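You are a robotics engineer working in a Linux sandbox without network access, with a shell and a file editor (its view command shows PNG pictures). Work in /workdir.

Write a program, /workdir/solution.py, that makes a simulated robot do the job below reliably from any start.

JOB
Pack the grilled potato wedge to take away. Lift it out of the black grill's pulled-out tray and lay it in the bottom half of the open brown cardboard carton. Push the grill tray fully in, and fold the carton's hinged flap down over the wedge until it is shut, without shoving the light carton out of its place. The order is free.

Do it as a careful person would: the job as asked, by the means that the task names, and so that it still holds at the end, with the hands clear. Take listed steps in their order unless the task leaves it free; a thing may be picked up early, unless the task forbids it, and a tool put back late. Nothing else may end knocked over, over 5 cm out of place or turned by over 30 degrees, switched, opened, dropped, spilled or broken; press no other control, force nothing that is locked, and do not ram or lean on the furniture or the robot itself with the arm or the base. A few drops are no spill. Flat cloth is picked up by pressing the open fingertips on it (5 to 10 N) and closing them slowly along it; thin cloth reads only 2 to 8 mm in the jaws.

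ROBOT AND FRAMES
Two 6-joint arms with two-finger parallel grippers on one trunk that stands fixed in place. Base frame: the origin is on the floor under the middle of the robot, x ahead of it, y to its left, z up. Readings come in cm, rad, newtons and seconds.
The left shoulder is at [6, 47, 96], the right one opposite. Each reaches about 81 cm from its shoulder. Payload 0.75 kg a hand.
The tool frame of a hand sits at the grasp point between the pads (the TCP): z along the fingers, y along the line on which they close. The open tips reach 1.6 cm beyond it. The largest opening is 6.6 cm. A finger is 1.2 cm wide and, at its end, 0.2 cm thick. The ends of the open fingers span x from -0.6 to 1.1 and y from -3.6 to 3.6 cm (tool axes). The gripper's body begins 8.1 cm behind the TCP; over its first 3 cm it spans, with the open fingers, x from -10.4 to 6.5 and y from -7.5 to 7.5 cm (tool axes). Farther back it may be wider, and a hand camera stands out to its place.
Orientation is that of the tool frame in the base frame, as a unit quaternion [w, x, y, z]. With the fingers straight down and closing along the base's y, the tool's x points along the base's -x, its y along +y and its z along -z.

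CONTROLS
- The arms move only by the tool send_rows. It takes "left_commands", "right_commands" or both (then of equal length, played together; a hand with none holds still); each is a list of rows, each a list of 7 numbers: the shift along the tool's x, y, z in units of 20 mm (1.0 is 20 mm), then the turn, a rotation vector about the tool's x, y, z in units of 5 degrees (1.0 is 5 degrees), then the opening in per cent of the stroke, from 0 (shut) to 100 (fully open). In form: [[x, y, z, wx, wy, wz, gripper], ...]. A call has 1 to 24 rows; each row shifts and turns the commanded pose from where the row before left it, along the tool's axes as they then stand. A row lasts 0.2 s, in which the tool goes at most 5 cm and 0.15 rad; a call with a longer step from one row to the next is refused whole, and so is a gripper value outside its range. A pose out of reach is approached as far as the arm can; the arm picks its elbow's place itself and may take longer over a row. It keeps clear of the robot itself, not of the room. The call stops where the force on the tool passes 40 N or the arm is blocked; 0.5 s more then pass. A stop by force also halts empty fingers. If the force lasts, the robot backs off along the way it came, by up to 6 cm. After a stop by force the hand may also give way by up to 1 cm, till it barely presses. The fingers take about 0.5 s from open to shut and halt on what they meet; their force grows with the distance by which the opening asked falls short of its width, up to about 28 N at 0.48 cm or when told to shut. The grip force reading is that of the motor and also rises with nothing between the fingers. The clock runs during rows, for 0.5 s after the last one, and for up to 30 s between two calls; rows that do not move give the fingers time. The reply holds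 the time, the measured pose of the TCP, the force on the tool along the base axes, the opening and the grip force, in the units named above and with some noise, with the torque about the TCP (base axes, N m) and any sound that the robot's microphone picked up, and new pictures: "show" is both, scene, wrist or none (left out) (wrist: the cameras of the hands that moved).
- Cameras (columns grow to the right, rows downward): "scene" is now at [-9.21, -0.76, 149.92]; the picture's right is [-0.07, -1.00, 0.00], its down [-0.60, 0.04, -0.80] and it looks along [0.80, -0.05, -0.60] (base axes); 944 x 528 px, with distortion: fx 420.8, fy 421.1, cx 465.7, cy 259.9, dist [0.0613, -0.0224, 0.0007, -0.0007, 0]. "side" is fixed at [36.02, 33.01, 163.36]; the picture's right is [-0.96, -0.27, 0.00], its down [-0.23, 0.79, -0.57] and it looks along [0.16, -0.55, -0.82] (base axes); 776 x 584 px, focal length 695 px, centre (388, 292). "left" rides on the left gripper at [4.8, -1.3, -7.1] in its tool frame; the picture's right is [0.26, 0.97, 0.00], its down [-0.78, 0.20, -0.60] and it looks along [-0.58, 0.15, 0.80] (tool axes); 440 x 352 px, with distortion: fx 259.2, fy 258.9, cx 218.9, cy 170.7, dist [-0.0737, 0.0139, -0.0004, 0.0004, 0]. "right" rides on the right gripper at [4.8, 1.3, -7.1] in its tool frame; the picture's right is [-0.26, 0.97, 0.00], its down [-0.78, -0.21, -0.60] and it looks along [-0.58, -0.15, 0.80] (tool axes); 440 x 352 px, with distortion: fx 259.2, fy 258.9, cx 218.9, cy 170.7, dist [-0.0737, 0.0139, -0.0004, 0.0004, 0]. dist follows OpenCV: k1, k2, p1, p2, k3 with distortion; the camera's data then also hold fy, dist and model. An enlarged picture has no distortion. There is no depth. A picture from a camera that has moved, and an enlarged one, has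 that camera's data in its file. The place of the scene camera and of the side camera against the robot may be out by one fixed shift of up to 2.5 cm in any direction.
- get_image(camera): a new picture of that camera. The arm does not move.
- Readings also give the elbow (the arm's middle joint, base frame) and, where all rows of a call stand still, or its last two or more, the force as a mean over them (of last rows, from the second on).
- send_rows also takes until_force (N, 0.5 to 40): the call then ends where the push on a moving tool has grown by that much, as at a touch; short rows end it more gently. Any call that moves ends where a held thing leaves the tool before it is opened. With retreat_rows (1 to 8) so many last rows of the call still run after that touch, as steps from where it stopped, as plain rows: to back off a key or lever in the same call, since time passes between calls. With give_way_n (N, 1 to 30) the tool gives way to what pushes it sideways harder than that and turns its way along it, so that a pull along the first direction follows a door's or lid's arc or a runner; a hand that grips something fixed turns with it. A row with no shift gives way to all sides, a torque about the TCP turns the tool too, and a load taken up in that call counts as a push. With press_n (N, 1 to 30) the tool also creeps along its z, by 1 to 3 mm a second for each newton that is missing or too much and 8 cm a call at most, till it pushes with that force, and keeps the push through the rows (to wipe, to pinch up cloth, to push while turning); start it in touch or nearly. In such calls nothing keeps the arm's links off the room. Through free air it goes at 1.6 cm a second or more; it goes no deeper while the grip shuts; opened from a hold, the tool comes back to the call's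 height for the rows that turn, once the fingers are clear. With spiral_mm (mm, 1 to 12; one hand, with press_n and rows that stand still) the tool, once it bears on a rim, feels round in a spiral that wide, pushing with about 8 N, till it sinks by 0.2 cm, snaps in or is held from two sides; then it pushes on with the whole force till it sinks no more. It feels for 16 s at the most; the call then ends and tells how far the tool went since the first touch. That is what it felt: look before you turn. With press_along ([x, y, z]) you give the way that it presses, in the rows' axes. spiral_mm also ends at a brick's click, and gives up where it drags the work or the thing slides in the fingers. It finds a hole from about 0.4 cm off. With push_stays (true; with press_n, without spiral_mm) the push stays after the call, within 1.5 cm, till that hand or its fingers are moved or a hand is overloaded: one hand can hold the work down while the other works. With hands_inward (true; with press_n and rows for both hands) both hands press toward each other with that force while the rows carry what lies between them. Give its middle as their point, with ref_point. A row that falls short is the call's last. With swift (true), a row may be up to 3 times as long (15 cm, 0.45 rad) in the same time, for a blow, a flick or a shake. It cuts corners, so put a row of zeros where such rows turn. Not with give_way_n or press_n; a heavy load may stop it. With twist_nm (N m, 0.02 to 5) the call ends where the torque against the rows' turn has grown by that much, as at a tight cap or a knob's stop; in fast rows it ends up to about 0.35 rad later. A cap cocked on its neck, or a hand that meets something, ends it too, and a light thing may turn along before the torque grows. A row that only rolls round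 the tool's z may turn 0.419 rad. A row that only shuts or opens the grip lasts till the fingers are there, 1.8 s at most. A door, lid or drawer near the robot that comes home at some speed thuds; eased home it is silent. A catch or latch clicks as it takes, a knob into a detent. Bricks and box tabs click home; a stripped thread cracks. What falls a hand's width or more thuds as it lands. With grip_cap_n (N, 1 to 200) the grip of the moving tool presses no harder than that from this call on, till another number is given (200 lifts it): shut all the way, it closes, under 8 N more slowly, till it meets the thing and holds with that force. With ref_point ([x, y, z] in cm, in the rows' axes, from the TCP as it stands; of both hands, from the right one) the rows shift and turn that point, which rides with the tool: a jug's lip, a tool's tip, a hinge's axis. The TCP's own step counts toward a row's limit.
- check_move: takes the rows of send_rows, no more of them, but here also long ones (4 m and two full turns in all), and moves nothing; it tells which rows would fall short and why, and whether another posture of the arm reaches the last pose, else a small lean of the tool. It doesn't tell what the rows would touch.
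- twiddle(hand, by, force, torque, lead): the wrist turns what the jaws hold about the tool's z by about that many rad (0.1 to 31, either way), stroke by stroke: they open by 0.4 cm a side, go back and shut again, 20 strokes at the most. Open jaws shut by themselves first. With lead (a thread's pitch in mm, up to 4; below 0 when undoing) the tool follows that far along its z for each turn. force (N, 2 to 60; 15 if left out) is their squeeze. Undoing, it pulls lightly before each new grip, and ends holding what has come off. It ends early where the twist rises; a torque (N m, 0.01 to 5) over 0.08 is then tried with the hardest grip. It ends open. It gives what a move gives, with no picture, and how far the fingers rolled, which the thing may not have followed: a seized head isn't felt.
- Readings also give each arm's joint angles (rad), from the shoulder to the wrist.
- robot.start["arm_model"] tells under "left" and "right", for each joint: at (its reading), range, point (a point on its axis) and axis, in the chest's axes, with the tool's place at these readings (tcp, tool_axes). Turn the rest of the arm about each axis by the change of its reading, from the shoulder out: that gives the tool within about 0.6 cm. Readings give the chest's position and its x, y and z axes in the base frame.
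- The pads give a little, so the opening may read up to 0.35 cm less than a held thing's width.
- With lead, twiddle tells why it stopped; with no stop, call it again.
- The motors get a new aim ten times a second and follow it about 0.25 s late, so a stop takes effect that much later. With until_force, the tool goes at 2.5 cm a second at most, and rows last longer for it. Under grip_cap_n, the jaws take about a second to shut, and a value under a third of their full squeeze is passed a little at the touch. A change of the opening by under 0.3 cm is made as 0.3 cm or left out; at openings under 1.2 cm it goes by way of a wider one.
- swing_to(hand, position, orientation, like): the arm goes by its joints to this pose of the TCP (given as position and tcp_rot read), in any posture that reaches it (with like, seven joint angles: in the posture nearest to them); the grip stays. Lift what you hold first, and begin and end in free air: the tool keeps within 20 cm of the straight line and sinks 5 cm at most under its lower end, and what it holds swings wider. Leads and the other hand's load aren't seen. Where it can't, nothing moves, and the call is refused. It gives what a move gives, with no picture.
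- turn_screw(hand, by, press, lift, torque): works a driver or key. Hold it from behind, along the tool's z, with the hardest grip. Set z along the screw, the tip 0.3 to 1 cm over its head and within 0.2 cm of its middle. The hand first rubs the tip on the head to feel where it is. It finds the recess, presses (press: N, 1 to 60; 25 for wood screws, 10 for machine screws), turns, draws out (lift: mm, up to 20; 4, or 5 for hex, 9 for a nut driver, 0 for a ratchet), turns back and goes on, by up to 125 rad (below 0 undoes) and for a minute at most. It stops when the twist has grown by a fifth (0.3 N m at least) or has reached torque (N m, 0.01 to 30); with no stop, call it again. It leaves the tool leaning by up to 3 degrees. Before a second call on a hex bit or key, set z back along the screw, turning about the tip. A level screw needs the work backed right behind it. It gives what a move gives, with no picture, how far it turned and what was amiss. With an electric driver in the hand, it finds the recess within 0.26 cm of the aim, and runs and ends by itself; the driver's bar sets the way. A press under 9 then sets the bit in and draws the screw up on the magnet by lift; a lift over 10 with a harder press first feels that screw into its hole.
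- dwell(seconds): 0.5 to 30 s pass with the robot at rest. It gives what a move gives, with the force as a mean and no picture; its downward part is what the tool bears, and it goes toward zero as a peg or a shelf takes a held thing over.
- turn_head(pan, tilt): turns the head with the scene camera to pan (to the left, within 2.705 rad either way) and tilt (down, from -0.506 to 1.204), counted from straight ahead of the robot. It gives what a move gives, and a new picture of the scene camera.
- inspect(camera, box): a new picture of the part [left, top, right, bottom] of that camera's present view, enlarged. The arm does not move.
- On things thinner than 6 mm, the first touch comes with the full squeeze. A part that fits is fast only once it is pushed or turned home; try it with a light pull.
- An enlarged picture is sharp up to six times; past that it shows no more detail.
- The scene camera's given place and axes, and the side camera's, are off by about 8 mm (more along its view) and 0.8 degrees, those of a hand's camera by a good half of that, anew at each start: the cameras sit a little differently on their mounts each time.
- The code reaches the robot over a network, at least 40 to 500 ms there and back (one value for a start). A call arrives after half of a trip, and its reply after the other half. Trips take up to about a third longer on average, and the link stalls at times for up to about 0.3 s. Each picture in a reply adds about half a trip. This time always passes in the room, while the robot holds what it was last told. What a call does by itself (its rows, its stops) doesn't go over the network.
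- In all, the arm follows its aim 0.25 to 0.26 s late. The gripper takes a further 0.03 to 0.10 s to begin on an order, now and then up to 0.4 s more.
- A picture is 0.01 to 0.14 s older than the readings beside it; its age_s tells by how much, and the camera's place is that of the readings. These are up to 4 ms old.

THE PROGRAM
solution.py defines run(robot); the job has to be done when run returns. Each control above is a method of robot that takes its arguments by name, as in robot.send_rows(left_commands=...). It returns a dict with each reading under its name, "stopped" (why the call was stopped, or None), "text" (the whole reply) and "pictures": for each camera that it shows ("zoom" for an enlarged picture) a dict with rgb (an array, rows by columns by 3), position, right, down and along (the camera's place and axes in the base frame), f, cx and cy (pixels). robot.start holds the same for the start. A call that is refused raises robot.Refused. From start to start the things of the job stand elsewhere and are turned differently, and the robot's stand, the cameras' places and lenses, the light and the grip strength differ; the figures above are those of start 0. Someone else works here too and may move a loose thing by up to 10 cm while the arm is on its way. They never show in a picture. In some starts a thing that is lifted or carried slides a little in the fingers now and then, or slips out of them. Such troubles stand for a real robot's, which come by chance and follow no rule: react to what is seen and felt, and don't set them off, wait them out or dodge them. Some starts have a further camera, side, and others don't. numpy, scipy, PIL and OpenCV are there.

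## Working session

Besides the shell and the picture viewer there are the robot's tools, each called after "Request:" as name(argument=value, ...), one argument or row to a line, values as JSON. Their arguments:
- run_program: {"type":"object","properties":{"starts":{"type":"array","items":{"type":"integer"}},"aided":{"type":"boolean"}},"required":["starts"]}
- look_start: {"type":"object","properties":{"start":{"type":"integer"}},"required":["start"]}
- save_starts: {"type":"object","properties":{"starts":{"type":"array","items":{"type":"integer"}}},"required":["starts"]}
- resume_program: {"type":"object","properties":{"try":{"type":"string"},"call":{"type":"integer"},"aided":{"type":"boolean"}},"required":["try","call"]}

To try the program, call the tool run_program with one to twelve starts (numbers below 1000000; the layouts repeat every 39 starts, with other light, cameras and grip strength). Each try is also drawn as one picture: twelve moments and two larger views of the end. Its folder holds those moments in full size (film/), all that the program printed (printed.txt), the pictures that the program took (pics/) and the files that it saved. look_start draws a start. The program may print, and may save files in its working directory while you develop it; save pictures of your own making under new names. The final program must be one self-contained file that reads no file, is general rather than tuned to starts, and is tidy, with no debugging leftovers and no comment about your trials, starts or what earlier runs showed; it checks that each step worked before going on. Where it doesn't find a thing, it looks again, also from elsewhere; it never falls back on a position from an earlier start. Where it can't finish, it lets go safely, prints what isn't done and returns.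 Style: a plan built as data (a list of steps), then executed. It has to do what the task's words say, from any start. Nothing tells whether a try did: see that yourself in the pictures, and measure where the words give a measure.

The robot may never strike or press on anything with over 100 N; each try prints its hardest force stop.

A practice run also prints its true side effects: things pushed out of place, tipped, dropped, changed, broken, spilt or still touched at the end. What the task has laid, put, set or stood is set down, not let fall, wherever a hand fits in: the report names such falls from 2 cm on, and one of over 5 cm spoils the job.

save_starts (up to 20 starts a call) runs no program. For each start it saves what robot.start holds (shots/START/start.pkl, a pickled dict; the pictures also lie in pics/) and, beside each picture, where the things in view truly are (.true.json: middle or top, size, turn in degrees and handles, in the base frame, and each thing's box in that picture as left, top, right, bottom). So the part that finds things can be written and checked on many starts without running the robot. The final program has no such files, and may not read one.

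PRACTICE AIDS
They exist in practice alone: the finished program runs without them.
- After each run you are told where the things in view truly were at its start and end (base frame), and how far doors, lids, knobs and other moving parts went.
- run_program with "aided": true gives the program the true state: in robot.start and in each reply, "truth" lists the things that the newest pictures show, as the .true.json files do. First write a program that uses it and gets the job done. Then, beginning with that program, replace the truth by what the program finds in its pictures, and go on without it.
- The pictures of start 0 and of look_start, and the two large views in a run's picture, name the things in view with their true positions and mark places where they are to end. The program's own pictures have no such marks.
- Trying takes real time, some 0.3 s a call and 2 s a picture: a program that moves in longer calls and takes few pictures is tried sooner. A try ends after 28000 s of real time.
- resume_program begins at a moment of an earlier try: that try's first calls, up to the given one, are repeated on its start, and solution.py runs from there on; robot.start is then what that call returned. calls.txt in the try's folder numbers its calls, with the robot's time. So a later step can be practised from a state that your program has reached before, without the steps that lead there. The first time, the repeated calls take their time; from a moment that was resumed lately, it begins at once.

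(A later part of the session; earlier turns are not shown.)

Request:
run_program(
  starts=[4,6,11,1,2,3,5,8],
  aided=true,
)

```text
start 4: the program ran to its end; ended at 304 s after 192 calls; force stops 0; side effects: none; picture: runs/043_start4/film.png
truly, at the start (base frame, cm): potato wedge middle [39.0, -41.0, 82.7], turned -26.0 degrees; burger box top [36.3, -3.4, 80.2], turned 122.0 degrees; grill tray middle [35.2, -40.2, 82.2], slid to 17.0 (shut 0.0, open 19.0); burger box lid middle [26.8, -9.4, 89.0], turned to 110.2 degrees (shut 0.0, open 165.0); baking tray middle [48.5, 72.5, 96.2], turned 0.0 degrees; tongs middle [57.2, 72.9, 97.5], turned -20.0 degrees; food box middle [57.8, 73.5, 98.9], turned 0.0 degrees; tongs arm middle [59.2, 74.5, 97.4], turned to -0.0 degrees (shut 0.0, open 15.0); white cheese piece middle [33.0, 15.0, 81.5], turned -90.0 degrees; pail handle middle [27.4, 71.5, 75.2], turned to -0.0 degrees (shut 0.0, open 234.0); olive tongs middle [61.6, 15.4, 90.7], turned -85.0 degrees; pail lid middle [25.0, 78.0, 81.7], turned 80.0 degrees; olive tongs arm middle [59.7, 13.5, 88.8], turned to -0.0 degrees (shut 0.0, open 7.0); pail lid middle [60.8, 8.4, 95.9], turned -90.0 degrees; olives pail middle [61.0, 11.8, 87.5], turned -28.0 degrees
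truly, at the end (base frame, cm): potato wedge middle [36.8, -3.1, 81.1], turned 43.0 degrees; burger box top [36.5, -3.4, 80.2], turned 122.0 degrees; grill tray middle [52.2, -39.1, 82.2], slid to 0.0 (shut 0.0, open 19.0); burger box lid middle [36.5, -3.3, 86.2], turned to -0.0 degrees (shut 0.0, open 165.0); mince toast middle [38.0, 72.0, 97.8], turned -20.0 degrees; glass plate middle [38.0, 72.0, 96.7], turned -90.0 degrees; baking tray middle [48.5, 72.5, 96.2], turned 0.0 degrees; roast peppers jar middle [57.2, 69.0, 136.6], turned -20.0 degrees; party grill middle [56.5, -39.0, 84.6], turned -86.0 degrees; tongs middle [57.2, 72.9, 97.5], turned -20.0 degrees; food box middle [57.8, 73.5, 98.9], turned 0.0 degrees; tongs arm middle [59.2, 74.5, 97.4], turned to -0.0 degrees (shut 0.0, open 15.0)
truly, parts that move: grill tray slides from 0 (shut) to 190 (open) mm: 170 at the start, -0 to 170 on the way, 0 at the end; burger box lid turns from 0 (shut) to 165 (open) degrees: 110.2 at the start, -0 to 110.5 on the way, -0 at the end; tongs arm turns from 0 (shut) to 15 (open) degrees: -0 at the start, -0 to -0 on the way, -0 at the end; pail handle turns from 0 (shut) to 234 (open) degrees: -0 at the start, -0 to -0 on the way, -0 at the end; olive tongs arm turns from 0 (shut) to 7 (open) degrees: -0 at the start, -0 to -0 on the way, -0 at the end; waffle iron lid turns from 0 (shut) to 84 (open) degrees: -0 at the start, -0 to -0 on the way, -0 at the end
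4 {'rim1.0'}
lift wedge out: right arm was stopped: stopped in row 10 (right hand): held th
lay wedge in carton: right arm was stopped: stopped in row 5 (right hand): the
Done: wedge is in carton, tray is in and flap is shut.

start 6: the program ran to its end; ended at 328 s after 277 calls; force stops 0; side effects: potato wedge was dropped, not set down; potato wedge was let fall 7 cm into its place; picture: runs/043_start6/film.png
truly, at the start (base frame, cm): potato wedge middle [38.4, -37.8, 82.7], turned -61.0 degrees; burger box top [34.0, -3.9, 80.2], turned -179.0 degrees; grill tray middle [40.2, -35.2, 82.2], slid to 17.0 (shut 0.0, open 19.0); burger box lid middle [34.2, -15.2, 89.0], turned to 110.2 degrees (shut 0.0, open 165.0); mince toast middle [43.0, 77.0, 97.8], turned -20.0 degrees; glass plate middle [43.0, 77.0, 96.7], turned -90.0 degrees; party grill middle [61.5, -34.0, 84.6], turned -86.0 degrees; baking tray middle [53.5, 77.5, 96.2], turned 0.0 degrees; white cheese piece middle [38.0, 20.0, 81.5], turned -90.0 degrees
truly, at the end (base frame, cm): potato wedge middle [42.5, -4.4, 80.4], turned -83.0 degrees; burger box top [34.0, -3.9, 80.2], turned -179.0 degrees; grill tray middle [57.2, -34.0, 82.2], slid to 0.0 (shut 0.0, open 19.0); burger box lid middle [34.2, -15.2, 89.0], turned to 110.2 degrees (shut 0.0, open 165.0); mince toast middle [43.0, 77.0, 97.8], turned -20.0 degrees; glass plate middle [43.0, 77.0, 96.7], turned -90.0 degrees; white cheese piece middle [38.0, 20.0, 81.5], turned -90.0 degrees; capers jar middle [54.8, 77.0, 136.4], turned 10.0 degrees; baking tray middle [53.5, 77.5, 96.2], turned 0.0 degrees; party grill middle [61.5, -34.0, 84.6], turned -86.0 degrees
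truly, parts that move: grill tray slides from 0 (shut) to 190 (open) mm: 170 at the start, -0 to 170 on the way, 0 at the end; burger box lid turns from 0 (shut) to 165 (open) degrees: 110.2 at the start, 110.2 to 110.2 on the way, 110.2 at the end; grill switch turns from -26 (shut) to 26 (open) degrees: -26 at the start, -26 to -26 on the way, -26 at the end; waffle iron lid turns from 0 (shut) to 84 (open) degrees: -0 at the start, -0 to -0 on the way, -0 at the end; olive tongs arm turns from 0 (shut) to 7 (open) degrees: -0 at the start, -0 to -0 on the way, -0 at the end
6 {'rim0.5'}
landed [-0.6 -8.5  0.2] yaw -174
lay wedge in carton: injected drop
find wedge and make room round it: there is no room for fingers round wedge
find wedge and make room round it: there is no room for fingers round wedge
find wedge and make room round it: there is no room for fingers round wedge
find wedge and make room round it: there is no room for fingers round wedge
find wedge and make room round it: there is no room for fingers round wedge
find wedge and make room round it: there is no room for fingers round wedge
find wedge and make room round it: there is no room for fingers round wedge
find wedge and make room round it: there is no room for fingers round wedge
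find wedge and make room round it: there is no room for fingers round wedge
find wedge and make room round it: there is no room for fingers round wedge
find wedge and make room round it: there is no room for fingers round wedge
find wedge and make room round it: there is no room for fingers round wedge
find wedge and make room round it: there is no room for fingers round wedge
find wedge and make room round it: there is no room for fingers round wedge
Not done: find wedge and make room round it; fold flap shut; lay wedge in

start 11: the program ran to its end; ended at 237 s after 159 calls; force stops 0; side effects: potato wedge was dropped, not set down; potato wedge was let fall 7 cm into its place; picture: runs/043_start11/film.png
truly, at the start (base frame, cm): potato wedge middle [37.5, -22.9, 82.7], turned -127.0 degrees; burger box top [40.1, 4.3, 80.2], turned 161.0 degrees; grill tray middle [40.2, -35.2, 82.2], slid to 17.0 (shut 0.0, open 19.0); burger box lid middle [36.4, -6.4, 89.0], turned to 110.2 degrees (shut 0.0, open 165.0); burger box middle [40.1, 4.3, 81.8], turned 161.0 degrees; white cheese piece middle [38.0, 20.0, 81.5], turned -90.0 degrees; party grill middle [61.5, -34.0, 84.6], turned -86.0 degrees; pail lid middle [65.8, 13.4, 95.9], turned -90.0 degrees; waffle iron lid middle [63.2, -3.5, 86.5], turned to -0.0 degrees (shut 0.0, open 84.0); waffle iron middle [62.8, -3.5, 83.0], turned -90.0 degrees; olive tongs arm middle [64.7, 18.5, 88.8], turned to -0.0 degrees (shut 0.0, open 7.0)
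truly, at the end (base frame, cm): potato wedge middle [41.8, 6.0, 81.1], turned -174.0 degrees; grill tray middle [57.2, -34.1, 82.2], slid to 0.0 (shut 0.0, open 19.0); burger box lid middle [40.2, 4.6, 86.2], turned to -0.0 degrees (shut 0.0, open 165.0); mince toast middle [43.0, 77.0, 97.8], turned -20.0 degrees; glass plate middle [43.0, 77.0, 96.7], turned -90.0 degrees; white cheese piece middle [38.0, 20.0, 81.5], turned -90.0 degrees; baking tray middle [53.5, 77.5, 96.2], turned 0.0 degrees
truly, parts that move: grill tray slides from 0 (shut) to 190 (open) mm: 170 at the start, -0 to 170 on the way, 0 at the end; burger box lid turns from 0 (shut) to 165 (open) degrees: 110.2 at the start, -0 to 110.6 on the way, -0 at the end; waffle iron lid turns from 0 (shut) to 84 (open) degrees: -0 at the start, -0 to -0 on the way, -0 at the end; olive tongs arm turns from 0 (shut) to 7 (open) degrees: -0 at the start, -0 to -0 on the way, -0 at the end; grill switch turns from -26 (shut) to 26 (open) degrees: -26 at the start, -26 to -26 on the way, -26 at the end
11 {'rim2'}
lay wedge in carton: right arm was stopped: stopped in row 5 (right hand): the
lay wedge in carton: right arm was stopped: stopped in row 19 (right hand): th
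Done: wedge is in carton, tray is in and flap is shut.

start 1: the program ran to its end; ended at 198 s after 128 calls; force stops 0; side effects: none; picture: runs/043_start1/film.png
truly, at the start (base frame, cm): potato wedge middle [48.8, -32.1, 82.7], turned 112.0 degrees; burger box top [44.3, -1.5, 80.2], turned 87.0 degrees; grill tray middle [45.2, -35.2, 82.2], slid to 17.0 (shut 0.0, open 19.0); burger box lid middle [33.0, -0.9, 89.0], turned to 110.2 degrees (shut 0.0, open 165.0); mince toast middle [48.0, 77.0, 97.8], turned -20.0 degrees; glass plate middle [48.0, 77.0, 96.7], turned -90.0 degrees; baking tray middle [58.5, 77.5, 96.2], turned 0.0 degrees; party grill middle [66.5, -34.0, 84.6], turned -86.0 degrees; white cheese piece middle [43.0, 20.0, 81.5], turned -90.0 degrees; tongs middle [67.2, 77.9, 97.5], turned -20.0 degrees; food box middle [67.8, 78.5, 98.9], turned 0.0 degrees; burger box middle [44.3, -1.5, 81.8], turned 87.0 degrees
truly, at the end (base frame, cm): potato wedge middle [45.8, -5.7, 80.8], turned -179.0 degrees; burger box top [44.0, -1.3, 80.2], turned 91.0 degrees; grill tray middle [62.2, -34.1, 82.2], slid to 0.0 (shut 0.0, open 19.0); burger box lid middle [44.1, -1.3, 86.2], turned to -0.0 degrees (shut 0.0, open 165.0); mince toast middle [48.0, 77.0, 97.8], turned -20.0 degrees; glass plate middle [48.0, 77.0, 96.7], turned -90.0 degrees; white cheese piece middle [43.0, 20.0, 81.5], turned -90.0 degrees
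truly, parts that move: grill tray slides from 0 (shut) to 190 (open) mm: 170 at the start, -0 to 170 on the way, 0 at the end; burger box lid turns from 0 (shut) to 165 (open) degrees: 110.2 at the start, -0 to 114.6 on the way, -0 at the end; waffle iron lid turns from 0 (shut) to 84 (open) degrees: -0 at the start, -0 to -0 on the way, -0 at the end; olive tongs arm turns from 0 (shut) to 7 (open) degrees: -0 at the start, -0 to -0 on the way, -0 at the end
1 {'rim0'}
landed [ 1.5 -4.2  0.6] yaw -176
lay wedge in carton: injected drop
Done: wedge is in carton, tray is in and flap is shut.

start 2: the program ran to its end; ended at 559 s after 433 calls; force stops 0; side effects: potato wedge was let fall 4 cm into its place; picture: runs/043_start2/film.png
truly, at the start (base frame, cm): potato wedge middle [41.9, -36.8, 82.7], turned -65.0 degrees; burger box top [41.5, 3.3, 80.2], turned 89.0 degrees; grill tray middle [40.2, -35.2, 82.2], slid to 17.0 (shut 0.0, open 19.0); burger box lid middle [30.2, 3.6, 89.0], turned to 110.2 degrees (shut 0.0, open 165.0); burger box middle [41.5, 3.3, 81.8], turned 89.0 degrees; party grill middle [61.5, -34.0, 84.6], turned -86.0 degrees; white cheese piece middle [38.0, 20.0, 81.5], turned -90.0 degrees; waffle iron lid middle [63.2, -3.5, 86.5], turned to -0.0 degrees (shut 0.0, open 84.0); pail lid middle [65.8, 13.4, 95.9], turned -90.0 degrees; waffle iron middle [62.8, -3.5, 83.0], turned -90.0 degrees; olive tongs arm middle [64.7, 18.5, 88.8], turned to -0.0 degrees (shut 0.0, open 7.0)
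truly, at the end (base frame, cm): potato wedge middle [41.9, -4.6, 80.6], turned -173.0 degrees; burger box top [41.5, 3.3, 80.2], turned 89.0 degrees; grill tray middle [57.2, -34.1, 82.2], slid to 0.0 (shut 0.0, open 19.0); burger box lid middle [30.2, 3.6, 89.0], turned to 110.3 degrees (shut 0.0, open 165.0); white cheese piece middle [38.0, 20.0, 81.5], turned -90.0 degrees; party grill middle [61.5, -34.0, 84.6], turned -86.0 degrees; baking tray middle [53.5, 77.5, 96.2], turned 0.0 degrees; grill switch middle [66.9, -54.7, 84.5], turned to -26.0 degrees (shut -26.0, open 26.0); roast peppers jar middle [62.2, 74.0, 136.6], turned -20.0 degrees
truly, parts that move: grill tray slides from 0 (shut) to 190 (open) mm: 170 at the start, -0 to 170 on the way, 0 at the end; burger box lid turns from 0 (shut) to 165 (open) degrees: 110.2 at the start, 110.2 to 110.3 on the way, 110.3 at the end; waffle iron lid turns from 0 (shut) to 84 (open) degrees: -0 at the start, -0 to -0 on the way, -0 at the end; olive tongs arm turns from 0 (shut) to 7 (open) degrees: -0 at the start, -0 to -0 on the way, -0 at the end; grill switch turns from -26 (shut) to 26 (open) degrees: -26 at the start, -26 to -26 on the way, -26 at the end
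2 {'rim1.5'}
landed [ 0.6 -7.9  0.4] yaw -172
lay wedge in carton: injected drop
find wedge and make room round it: wedge is no longer where it was seen
find wedge and make room round it: wedge is no longer where it was seen
find wedge and make room round it: wedge is no longer where it was seen
find wedge and make room round it: wedge is no longer where it was seen
find wedge and make room round it: wedge is no longer where it was seen
find wedge and make room round it: wedge is no longer where it was seen
find wedge and make room round it: wedge is no longer where it was seen
find wedge and make room round it: wedge is no longer where it was seen
find wedge and make room round it: wedge is no longer where it was seen
find wedge and make room round it: wedge is no longer where it was seen
find wedge and make room round it: wedge is no longer where it was seen
find wedge and make room round it: wedge is no longer where it was seen
find wedge and make room round it: wedge is no longer where it was seen
find wedge and make room round it: wedge is no longer where it was seen
Not done: find wedge and make room round it; fold flap shut; lay wedge in

start 3: the program ran to its end; ended at 252 s after 162 calls; force stops 0; side effects: none; picture: runs/043_start3/film.png
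truly, at the start (base frame, cm): potato wedge middle [35.9, -35.5, 82.7], turned 27.0 degrees; burger box top [31.7, 5.8, 80.2], turned 14.0 degrees; grill tray middle [35.2, -35.2, 82.2], slid to 17.0 (shut 0.0, open 19.0); burger box lid middle [29.1, 16.8, 89.0], turned to 110.2 degrees (shut 0.0, open 165.0); burger box middle [31.7, 5.8, 81.8], turned 14.0 degrees; party grill middle [56.5, -34.0, 84.6], turned -86.0 degrees; pail lid middle [60.8, 13.4, 95.9], turned -90.0 degrees; waffle iron lid middle [58.2, -3.5, 86.5], turned to -0.0 degrees (shut 0.0, open 84.0); olive tongs arm middle [59.7, 18.5, 88.8], turned to -0.0 degrees (shut 0.0, open 7.0); waffle iron middle [57.8, -3.5, 83.0], turned -90.0 degrees; olive tongs middle [61.6, 20.4, 90.7], turned -85.0 degrees; olives pail middle [61.0, 16.8, 87.5], turned -28.0 degrees
truly, at the end (base frame, cm): potato wedge middle [32.0, 6.3, 81.1], turned 149.0 degrees; burger box top [31.7, 5.4, 80.2], turned 14.0 degrees; grill tray middle [52.2, -34.1, 82.2], slid to 0.0 (shut 0.0, open 19.0); burger box lid middle [31.7, 5.3, 86.2], turned to -0.0 degrees (shut 0.0, open 165.0); mince toast middle [38.0, 77.0, 97.8], turned -20.0 degrees; glass plate middle [38.0, 77.0, 96.7], turned -90.0 degrees; baking tray middle [48.5, 77.5, 96.2], turned 0.0 degrees; white cheese piece middle [33.0, 20.0, 81.5], turned -90.0 degrees; party grill middle [56.5, -34.0, 84.6], turned -86.0 degrees; olive tongs middle [61.6, 20.4, 90.7], turned -85.0 degrees; tongs middle [57.2, 77.9, 97.5], turned -20.0 degrees; olive tongs arm middle [59.7, 18.5, 88.8], turned to -0.0 degrees (shut 0.0, open 7.0); pail lid middle [60.8, 13.4, 95.9], turned -90.0 degrees
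truly, parts that move: grill tray slides from 0 (shut) to 190 (open) mm: 170 at the start, -0 to 170 on the way, 0 at the end; burger box lid turns from 0 (shut) to 165 (open) degrees: 110.2 at the start, -0 to 110.9 on the way, -0 at the end; waffle iron lid turns from 0 (shut) to 84 (open) degrees: -0 at the start, -0 to -0 on the way, -0 at the end; olive tongs arm turns from 0 (shut) to 7 (open) degrees: -0 at the start, -0 to -0 on the way, -0 at the end
3 {'rim-1'}
lay wedge in carton: right arm was stopped: stopped in row 7 (right hand): the
Done: wedge is in carton, tray is in and flap is shut.

start 5: the program ran to its end; ended at 1187 s after 725 calls; force stops 0; side effects: none; picture: runs/043_start5/film.png
truly, at the start (base frame, cm): potato wedge middle [43.3, -39.1, 82.7], turned 0.0 degrees; burger box top [33.9, -6.5, 80.2], turned 24.0 degrees; grill tray middle [40.2, -35.2, 82.2], slid to 17.0 (shut 0.0, open 19.0); burger box lid middle [29.3, 3.8, 89.0], turned to 110.2 degrees (shut 0.0, open 165.0); mince toast middle [43.0, 77.0, 97.8], turned -20.0 degrees; glass plate middle [43.0, 77.0, 96.7], turned -90.0 degrees; baking tray middle [53.5, 77.5, 96.2], turned 0.0 degrees; party grill middle [61.5, -34.0, 84.6], turned -86.0 degrees; tongs middle [62.1, 77.9, 97.5], turned -20.0 degrees; white cheese piece middle [38.0, 20.0, 81.5], turned -90.0 degrees; food box middle [62.8, 78.5, 98.9], turned 0.0 degrees; burger box middle [33.9, -6.5, 81.8], turned 24.0 degrees; olive tongs middle [66.6, 20.4, 90.7], turned -85.0 degrees; tongs arm middle [64.1, 79.6, 97.4], turned to -0.0 degrees (shut 0.0, open 15.0)
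truly, at the end (base frame, cm): potato wedge middle [36.1, -14.6, 82.9], turned -40.0 degrees; burger box top [33.9, -6.4, 80.2], turned 24.0 degrees; grill tray middle [57.2, -34.0, 82.2], slid to 0.0 (shut 0.0, open 19.0); burger box lid middle [29.2, 4.3, 88.7], turned to 114.5 degrees (shut 0.0, open 165.0); white cheese piece middle [38.0, 20.0, 81.5], turned -90.0 degrees; baking tray middle [53.5, 77.5, 96.2], turned 0.0 degrees
truly, parts that move: grill tray slides from 0 (shut) to 190 (open) mm: 170 at the start, -0 to 170 on the way, 0 at the end; burger box lid turns from 0 (shut) to 165 (open) degrees: 110.2 at the start, 110.2 to 114.5 on the way, 114.5 at the end; tongs arm turns from 0 (shut) to 15 (open) degrees: -0 at the start, -0 to -0 on the way, -0 at the end; waffle iron lid turns from 0 (shut) to 84 (open) degrees: -0 at the start, -0 to -0 on the way, -0 at the end; olive tongs arm turns from 0 (shut) to 7 (open) degrees: -0 at the start, -0 to -0 on the way, -0 at the end
5 {'rim0.7'}
landed [ 8.1 -1.2  4. ] yaw 19
lay wedge in carton: injected drop
find wedge and make room round it: wedge lies otherwise than it first seemed
find wedge and make room round it: wedge lies otherwise than it first seemed
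find wedge and make room round it: wedge lies otherwise than it first seemed
lift wedge out: wedge lies otherwise than it first seemed
find wedge and make room round it: wedge lies otherwise than it first seemed
lift wedge out: wedge lies otherwise than it first seemed
find wedge and make room round it: wedge is no longer where it was seen
find wedge and make room round it: wedge lies otherwise than it first seemed
find wedge and make room round it: wedge lies otherwise than it first seemed
lift wedge out: wedge is no longer where it was seen
lift wedge out: wedge is no longer where it was seen
lift wedge out: wedge is no longer where it was seen
find wedge and make room round it: wedge lies otherwise than it first seemed
lift wedge out: wedge is no longer where it was seen
lift wedge out: wedge is no longer where it was seen
lift wedge out: wedge is no longer where it was seen
lift wedge out: wedge is no longer where it was seen
lift wedge out: wedge is no longer where it was seen
lift wedge out: wedge is no longer where it was seen
lift wedge out: wedge is no longer where it was seen
lift wedge out: wedge is no longer where it was seen
lift wedge out: wedge is no longer where it was seen
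lift wedge out: wedge is no longer where it was seen
lift wedge out: wedge is no longer where it was seen
lift wedge out: wedge is no longer where it was seen
lift wedge out: wedge is no longer where it was seen
lift wedge out: wedge is no longer where it was seen
lift wedge out: wedge is no longer where it was seen
lift wedge out: wedge is no longer where it was seen
lift wedge out: wedge is no longer where it was seen
lift wedge out: wedge is no longer where it was seen
lift wedge out: wedge is no longer where it was seen
lift wedge out: wedge is no longer where it was seen
lift wedge out: wedge is no longer where it was seen
lift wedge out: wedge is no longer where it was seen
lift wedge out: wedge is no longer where it was seen
lift wedge out: wedge is no longer where it was seen
lift wedge out: wedge is no longer where it was seen
Not done: fold flap shut; lay wedge in carton; lift wedge out; push tr

start 8: the program ran to its end; ended at 186 s after 128 calls; force stops 0; side effects: potato wedge was let fall 4 cm into its place; picture: runs/043_start8/film.png
truly, at the start (base frame, cm): potato wedge middle [44.5, -28.0, 82.7], turned -23.0 degrees; burger box top [36.1, -2.8, 80.2], turned -6.0 degrees; grill tray middle [40.2, -35.2, 82.2], slid to 17.0 (shut 0.0, open 19.0); burger box lid middle [37.3, 8.4, 89.0], turned to 110.2 degrees (shut 0.0, open 165.0); mince toast middle [43.0, 77.0, 97.8], turned -20.0 degrees; glass plate middle [43.0, 77.0, 96.7], turned -90.0 degrees; baking tray middle [53.5, 77.5, 96.2], turned 0.0 degrees; white cheese piece middle [38.0, 20.0, 81.5], turned -90.0 degrees; tongs middle [62.1, 77.9, 97.5], turned -20.0 degrees; olive tongs middle [66.6, 20.4, 90.7], turned -85.0 degrees; food box middle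 [62.8, 78.5, 98.9], turned 0.0 degrees; olive tongs arm middle [64.7, 18.5, 88.8], turned to -0.0 degrees (shut 0.0, open 7.0); tongs arm middle [64.1, 79.6, 97.4], turned to -0.0 degrees (shut 0.0, open 15.0); pail handle middle [32.4, 76.5, 75.2], turned to -0.0 degrees (shut 0.0, open 234.0); pail lid middle [30.0, 83.0, 81.7], turned 80.0 degrees; pail lid middle [65.8, 13.4, 95.9], turned -90.0 degrees
truly, at the end (base frame, cm): potato wedge middle [38.4, -7.4, 81.1], turned -10.0 degrees; burger box top [36.2, -2.9, 80.2], turned -6.0 degrees; grill tray middle [57.2, -34.0, 82.2], slid to 0.0 (shut 0.0, open 19.0); burger box lid middle [36.2, -2.9, 86.2], turned to -0.0 degrees (shut 0.0, open 165.0); mince toast middle [43.0, 77.0, 97.8], turned -20.0 degrees; glass plate middle [43.0, 77.0, 96.7], turned -90.0 degrees; white cheese piece middle [38.0, 20.0, 81.5], turned -90.0 degrees; baking tray middle [53.5, 77.5, 96.2], turned 0.0 degrees
truly, parts that move: grill tray slides from 0 (shut) to 190 (open) mm: 170 at the start, -0 to 170 on the way, 0 at the end; burger box lid turns from 0 (shut) to 165 (open) degrees: 110.2 at the start, -0 to 111.2 on the way, -0 at the end; olive tongs arm turns from 0 (shut) to 7 (open) degrees: -0 at the start, -0 to -0 on the way, -0 at the end; tongs arm turns from 0 (shut) to 15 (open) degrees: -0 at the start, -0 to -0 on the way, -0 at the end; pail handle turns from 0 (shut) to 234 (open) degrees: -0 at the start, -0 to -0 on the way, -0 at the end; grill switch turns from -26 (shut) to 26 (open) degrees: -26 at the start, -26 to -26 on the way, -26 at the end; waffle iron lid turns from 0 (shut) to 84 (open) degrees: -0 at the start, -0 to -0 on the way, -0 at the end
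8 {'rim-2'}
landed [4.2 2.8 1. ] yaw 86
lay wedge in carton: injected drop
Done: wedge is in carton, tray is in and flap is shut.
```

```bash
cd /workdir && ls runs/043_start11 && cat runs/043_start11/printed.txt && cut -c1-260 runs/043_start11/log.txt | sed -n 1,140p
```

```text
calls.txt
film
film.png
log.txt
pics
printed.txt
solution.py
11 {'rim2'}
lay wedge in carton: right arm was stopped: stopped in row 5 (right hand): the
lay wedge in carton: right arm was stopped: stopped in row 19 (right hand): th
Done: wedge is in carton, tray is in and flap is shut.
cwd /workdir/runs/043_start11
layout 11 {'rim2'}
  #0 start wedge.centre=[37.5, -22.9, 82.7] floor.top=[40.1, 4.3, 80.2] floor.yaw=161.0 x lid.now=110.2  tray.now=17.0
== clear_view
  #1 1.1 r n2 [ 37.52 -37.29 112.72] F [-3. -1. -4.] w 6.61 0.1  
  #2 3.9 r n10 [ 35.03 -54.07 115.53] F [ 8. -5. 10.] w 6.61 0.0  
  #3 4.8 r n1 [ 35.04 -54.12 115.54] F [ 9. -3. 10.] w 6.61 0.2  
> finger_offset ([-0.35 -0.15  0.19], 0.96) [0.1s]
  #4 6.1 l n2 [ 28.95   2.13 107.07] F [-0. -2.  1.] w 6.61 0.1  
  #5 9.9 l n15 [ 34.97  44.22 115.51] F [ 8. -5. 11.] w 6.61 0.0  
  #6 10.8 l n1 [ 35.    44.27 115.5 ] F [ 8. -5. 10.] w 6.61 0.0  
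> finger_offset ([ 0.78  0.08 -0.68], 0.93) [0.1s]
    clear_view None carton None grill None
== hands_clear
    hands_clear True carton None grill None
== survey
  #7 turn_head
  #8 inspect
> search_carton CartonFit(Carton([40.54  2.91 78.05], 1.23, 1.93), [0. 0. 0.], 0.79, 0.97) [1.2s]
  #9 turn_head
> locate_grill (Grill([ 49.32 -36.28  78.05], 0.068, 0.000), 0.75) [0.4s]
  #10 inspect
> locate_grill (Grill([ 49.22 -36.28  78.05], 0.065, 0.000), 0.86) [0.1s]
> tray_travel (17.10, 0.23) [0.0s]
  #11 17.5 r n2 [ 34.97 -54.13 115.44] F [ 6. -1.  4.] w 6.61 0.0  
> plan_view [ 32.19  -6.97 105.8    0.94   0.     0.  ] [0.0s]
  #12 20.0 r n9 [ 33.89 -37.16 112.51] F [ -8.  -6. -11.] w 6.61 0.1  
  #13 22.3 r n8 [ 33.02 -21.96 108.9 ] F [ -8. -11. -10.] w 6.61 0.0  
  #14 24.6 r n8 [ 32.34  -6.93 105.61] F [-14. -22. -12.] w 6.61 0.0  
  #15 inspect
> carton_stays True [0.2s]
  #16 26.1 r n1 [ 32.29  -6.86 105.6 ] F [-13. -20. -11.] w 6.61 0.0  
> sight_carton CartonFit(Carton([40.44  4.16 79.58], 1.23, 1.93), [ 0.04  0.02 -0.  ], 0.90, 0.99) [0.4s]
> calibrate right [-0.91 -0.43  0.71  2.26 -1.56 -0.46] [-0.03 -1.51 -1.48]
    survey None carton Carton([40.56  2.86 78.08], 1.23, 1.93) grill Grill([ 49.22 -36.28  78.05], 0.065, 17.10)
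== surveyed
    surveyed True carton Carton([40.56  2.86 78.08], 1.23, 1.93) grill Grill([ 49.22 -36.28  78.05], 0.065, 17.10)
== make_room
  #17 inspect
> carton_stays True [0.2s]
  #18 28.1 r n1 [ 32.29  -6.83 105.62] F [-10. -17. -10.] w 6.61 0.0  
  #19 inspect
  #20 inspect
> wedge_in None [0.0s]
> wedge_in Wedge([ 37.46 -24.04  80.05], -2.25, 6.60) [0.0s]
> wedge_in Wedge([ 37.47 -24.03  80.05], -2.25, 6.58) [0.0s]
> plan_grasp (Move([ 37.91 -24.01  81.94   0.89  -0.16   0.13], [0. 0. 1.], 0.000, 0.092), Hold(0.000, 0.21, 0.000)) [0.1s]
> plan_grasp (Move([ 37.91 -24.01  81.94   0.89  -0.16   0.13], [0. 0. 1.], 0.000, 0.092), Hold(0.000, 0.21, 0.000)) [0.1s]
    make_room None carton Carton([40.56  2.86 78.08], 1.23, 1.93) grill Grill([ 49.22 -36.28  78.05], 0.065, 17.10)
== has_room
> plan_grasp (Move([ 37.91 -24.01  81.94   0.89  -0.16   0.13], [0. 0. 1.], 0.000, 0.092), Hold(0.000, 0.21, 0.000)) [0.1s]
    has_room True carton Carton([40.56  2.86 78.08], 1.23, 1.93) grill Grill([ 49.22 -36.28  78.05], 0.065, 17.10)
== pick_up_wedge
> plan_grasp (Move([ 37.98 -23.96  82.12   0.89   0.02   0.37], [-0.19 -0.23  0.96], 0.000, 2.10), Hold(0.30, 0.21, 0.000)) [0.1s]
  #21 34.5 r n2 [ 32.3   -6.76 105.67] F [-10. -16.  -8.] w 6.61 0.0  
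  #22 36.4 r n6 [ 34.14 -15.85  99.69] F [13. 14.  4.] w 6.61 0.0  
  #23 38.3 r n6 [ 35.6  -25.1   93.94] F [14.  8.  0.] w 6.61 0.0  
  #24 39.2 r n1 [ 35.56 -25.15  93.92] F [14.  7.  0.] w 6.61 0.0  
> seen_again Wedge([ 37.53 -24.58  80.05], -2.26, 6.57) [0.0s]
  #25 40.7 r n2 [ 35.58 -25.17  93.92] F [12.  7.  1.] w 2.7 0.1  
  #26 41.8 r n2 [ 35.96 -24.87  92.47] F [ 4. -1.  7.] w 2.7 0.0  
  #27 43.1 r n3 [ 36.26 -24.48  90.54] F [3. 1. 8.] w 2.7 0.0  
  #28 44.2 r n2 [ 36.71 -24.26  88.73] F [-12.  -7.   1.] w 2.7 0.2  
  #29 45.1 r n1 [ 36.76 -24.25  88.75] F [-10.  -6.   2.] w 2.7 0.1  
> seen_again Wedge([ 37.51 -24.7   80.05], -2.26, 6.57) [0.0s]
  #30 46.4 r n2 [ 36.94 -23.98  87.44] F [3. 1. 7.] w 2.7 0.0  
  #31 47.5 r n2 [ 37.07 -23.68  86.04] F [-1. -1.  6.] w 2.7 0.2  
  #32 48.5 r n1 [ 37.02 -23.63  85.96] F [-2. -2.  4.] w 2.7 0.1  
> seen_again Wedge([ 37.51 -24.76  80.05], -2.27, 6.63) [0.0s]
> approach Move([ 38.04 -24.68  82.12   0.89   0.02   0.37], [-0.19 -0.23  0.96], 0.000, 2.10) [0.2s]
  #33 49.7 r n2 [ 37.67 -23.    84.96] F [-12.  -8.   3.] w 2.7 0.1  
  #34 50.6 r n1 [ 37.57 -23.    84.68] F [4. 1. 6.] w 2.7 0.0  
  #35 51.5 r n1 [ 37.55 -22.96  84.58] F [4. 1. 7.] w 2.7 0.0  
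  #36 52.4 r n1 [ 37.54 -22.98  84.3 ] F [3. 2. 7.] w 2.7 0.0  
  #37 53.3 r n1 [ 37.54 -22.96  84.16] F [2. 1. 7.] w 2.7 0.1  
  #38 54.2 r n1 [ 37.59 -22.93  83.93] F [4. 1. 7.] w 2.7 0.1  
  #39 55.1 r n1 [ 37.55 -22.93  83.85] F [4. 2. 9.] w 2.7 0.0  
  #40 56.0 r n1 [ 37.64 -22.9   83.82] F [ 4.  0. 11.] w 2.66 0.2    tray.now=16.99
  #41 56.9 r n1 [ 37.64 -22.89  83.8 ] F [-5. -3.  3.] w 2.66 0.1    tray.now=16.98
> feel -0.40 [0.0s]
  #42 59.8 r n6 [ 37.66 -22.9   83.83] F [-6. -2.  0.] w 1.37 2.6   wedge.centre=[37.3, -22.7, 82.8]  tray.now=16.99
  #43 62.6 r n10 [ 37.25 -23.52  85.64] F [13.  8. -7.] w 1.37 2.8   wedge.centre=[36.8, -23.3, 84.6]
    pick_up_wedge None carton Carton([40.56  2.86 78.08], 1.23, 1.93) grill Grill([ 49.22 -36.28  78.05], 0.065, 17.10)
== wedge_held
  #44 63.5 r n1 [ 37.23 -23.54  85.64] F [12.  7. -8.] w 1.37 2.7  
    wedge_held True carton Carton([40.56  2.86 78.08], 1.23, 1.93) grill Grill([ 49.22 -36.28  78.05], 0.065, 17.10)
== lay_wedge
  #45 inspect
> carton_stays True [0.2s]
INJECT rim2
> plan_carry 24 [ 37.66 -25.15  84.74   0.9    0.02   0.36] [44.42 -9.98 99.05  0.51  0.37  0.57] [41.42  3.99 84.74  0.26  0.24  0.28] end [41.42  3.99 80.29  0.26  0.24  0.28] offset [-0.03 -1.51 -1.88]
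  #46 71.2 r n3 [ 37.29 -23.57  86.44] F [ -3.  -1. -11.] w 1.37 2.6   wedge.centre=[36.8, -23.3, 85.4]
  #47 73.5 r n12 [ 41.22 -17.61  92.77] F [2. 1. 2.] w 0.0 16.3 stopped in row 5 (right hand): the held thing left the tool; the commanded pose is now the measured one ['stopped in row 5 (right hand): the held thing left the tool; the commanded pose is now the
PRINT lay the wedge in the carton: the right arm was stopped: stopped in row 5 (right hand): the held thing left the tool; the commanded pose is now the measured one
== make_room
  #48 inspect
> carton_stays True [0.2s]
  #49 75.0 r n1 [ 41.22 -17.61  92.76] F [2. 1. 2.] w 0.0 15.1  
  #50 inspect
  #51 inspect
> wedge_in None [0.0s]
> wedge_in Wedge([ 39.6  -21.93  80.05], -2.33, 6.64) [0.0s]
> wedge_in Wedge([ 39.6  -21.93  80.05], -2.33, 6.62) [0.0s]
> plan_grasp (Move([ 40.08 -22.1   81.99   0.61  -0.15   0.21], [0. 0. 1.], 0.21, 1.76), Hold(0.000, 0.26, 0.000)) [0.1s]
> plan_grasp (Move([ 40.08 -22.1   81.99   0.61  -0.15   0.21], [0. 0. 1.], 0.21, 1.76), Hold(0.000, 0.26, 0.000)) [0.1s]
    make_room None carton Carton([40.56  2.87 78.07], 1.23, 1.93) grill Grill([ 49.22 -36.28  78.05], 0.065, 17.10)
== has_room
> plan_grasp (Move([ 40.08 -22.1   81.99   0.61  -0.15   0.21], [0. 0. 1.], 0.21, 1.76), Hold(0.000, 0.26, 0.000)) [0.1s]
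    has_room True carton Carton([40.56  2.87 78.07], 1.23, 1.93) grill Grill([ 49.22 -36.28  78.05], 0.065, 17.10)
== pick_up_wedge
> plan_grasp (Move([ 40.19 -21.95  82.18   0.81   0.02   0.4 ], [-0.2  -0.21  0.96], 0.000, 3.09), Hold(0.30, 0.26, 0.000)) [0.1s]
  #52 81.7 r n2 [ 41.15 -17.58  92.74] F [2. 0. 1.] w 6.57 0.0  
  #53 83.3 r n4 [ 37.65 -22.86  94.2 ] F [ -2.   0. -10.] w 6.57 0.0  
  #54 84.2 r n1 [ 37.65 -22.91  94.25] F [ -1.   1. -10.] w 6.57 0.1  
> seen_again Wedge([ 39.68 -22.39  80.05], -2.27, 6.81) [0.0s]
  #55 85.6 r n2 [ 37.75 -22.97  94.36] F [ 5.  3. -6.] w 2.66 0.1  
  #56 86.7 r n2 [ 38.01 -22.61  92.92] F [ 3. -0.  8.] w 2.66 0.0  
  #57 88.0 r n3 [ 38.33 -22.36  90.92] F [4. 0. 7.] w 2.66 0.0  
  #58 89.1 r n2 [ 38.7  -22.02  89.23] F [4. 1. 8.] w 2.66 0.1  
  #59 90.0 r n1 [ 38.69 -22.02  89.19] F [3. 1. 6.] w 2.66 0.1  
> seen_again Wedge([ 39.68 -22.49  80.05], -2.27, 6.89) [0.0s]
  #60 91.3 r n2 [ 38.93 -21.75  87.82] F [3. 0. 7.] w 2.66 0.0  
  #61 92.4 r n2 [ 39.26 -21.4   86.58] F [-12.  -8.   3.] w 2.66 0.2  
  #62 93.3 r n1 [ 39.31 -21.37  86.59] F [-10.  -6.   3.] w 2.66 0.0  
> seen_again Wedge([ 39.7  -22.5   80.05], -2.28, 6.78) [0.0s]
> approach Move([ 40.29 -22.52  82.18   0.81   0.02   0.4 ], [-0.2  -0.21  0.96], 0.000, 3.09) [0.2s]
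  #63 94.5 r n2 [ 39.78 -20.82  85.32] F [-13.  -8.   2.] w 2.66 0.1  
  #64 95.5 r n1 [ 39.76 -20.69  85.12] F [4. 2. 8.] w 2.66 0.0  
  #65 96.4 r n1 [ 39.74 -20.74  84.92] F [4. 2. 6.] w 2.66 0.0  
  #66 97.3 r n1 [ 39.71 -20.73  84.74] F [3. 2. 7.] w 2.66 0.0  
  #67 98.2 r n1 [ 39.69 -20.75  84.49] F [4. 2. 6.] w 2.66 0.1  
  #68 99.1 r n1 [ 39.68 -20.77  84.31] F [2. 2. 7.] w 2.66 0.0  
  #69 100.0 r n1 [ 39.66 -20.78  84.03] F [0. 0. 6.] w 2.66 0.0  
  #70 100.9 r n1 [ 39.7  -20.76  83.86] F [2. 1. 8.] w 2.66 0.0  
  #71 101.8 r n1 [ 39.77 -20.73  83.86] F [ 3. -0.  9.] w 2.62 0.0   wedge.centre=[39.7, -20.7, 82.7]  tray.now=16.99
  #72 102.8 r n1 [ 39.75 -20.73  83.85] F [-4. -2. -2.] w 2.62 0.0  
> feel -0.015 [0.0s]
  #73 105.9 r n6 [ 39.77 -20.68  83.86] F [-2. -2. -0.] w 1.29 2.5   wedge.centre=[39.2, -20.4, 82.7]
  #74 108.6 r n10 [ 39.23 -21.18  85.73] F [14.  8. -7.] w 1.29 3.0   wedge.centre=[38.6, -20.9, 84.6]
    pick_up_wedge None carton Carton([40.56  2.87 78.07], 1.23, 1.93) grill Grill([ 49.22 -36.28  78.05], 0.065, 17.10)
```

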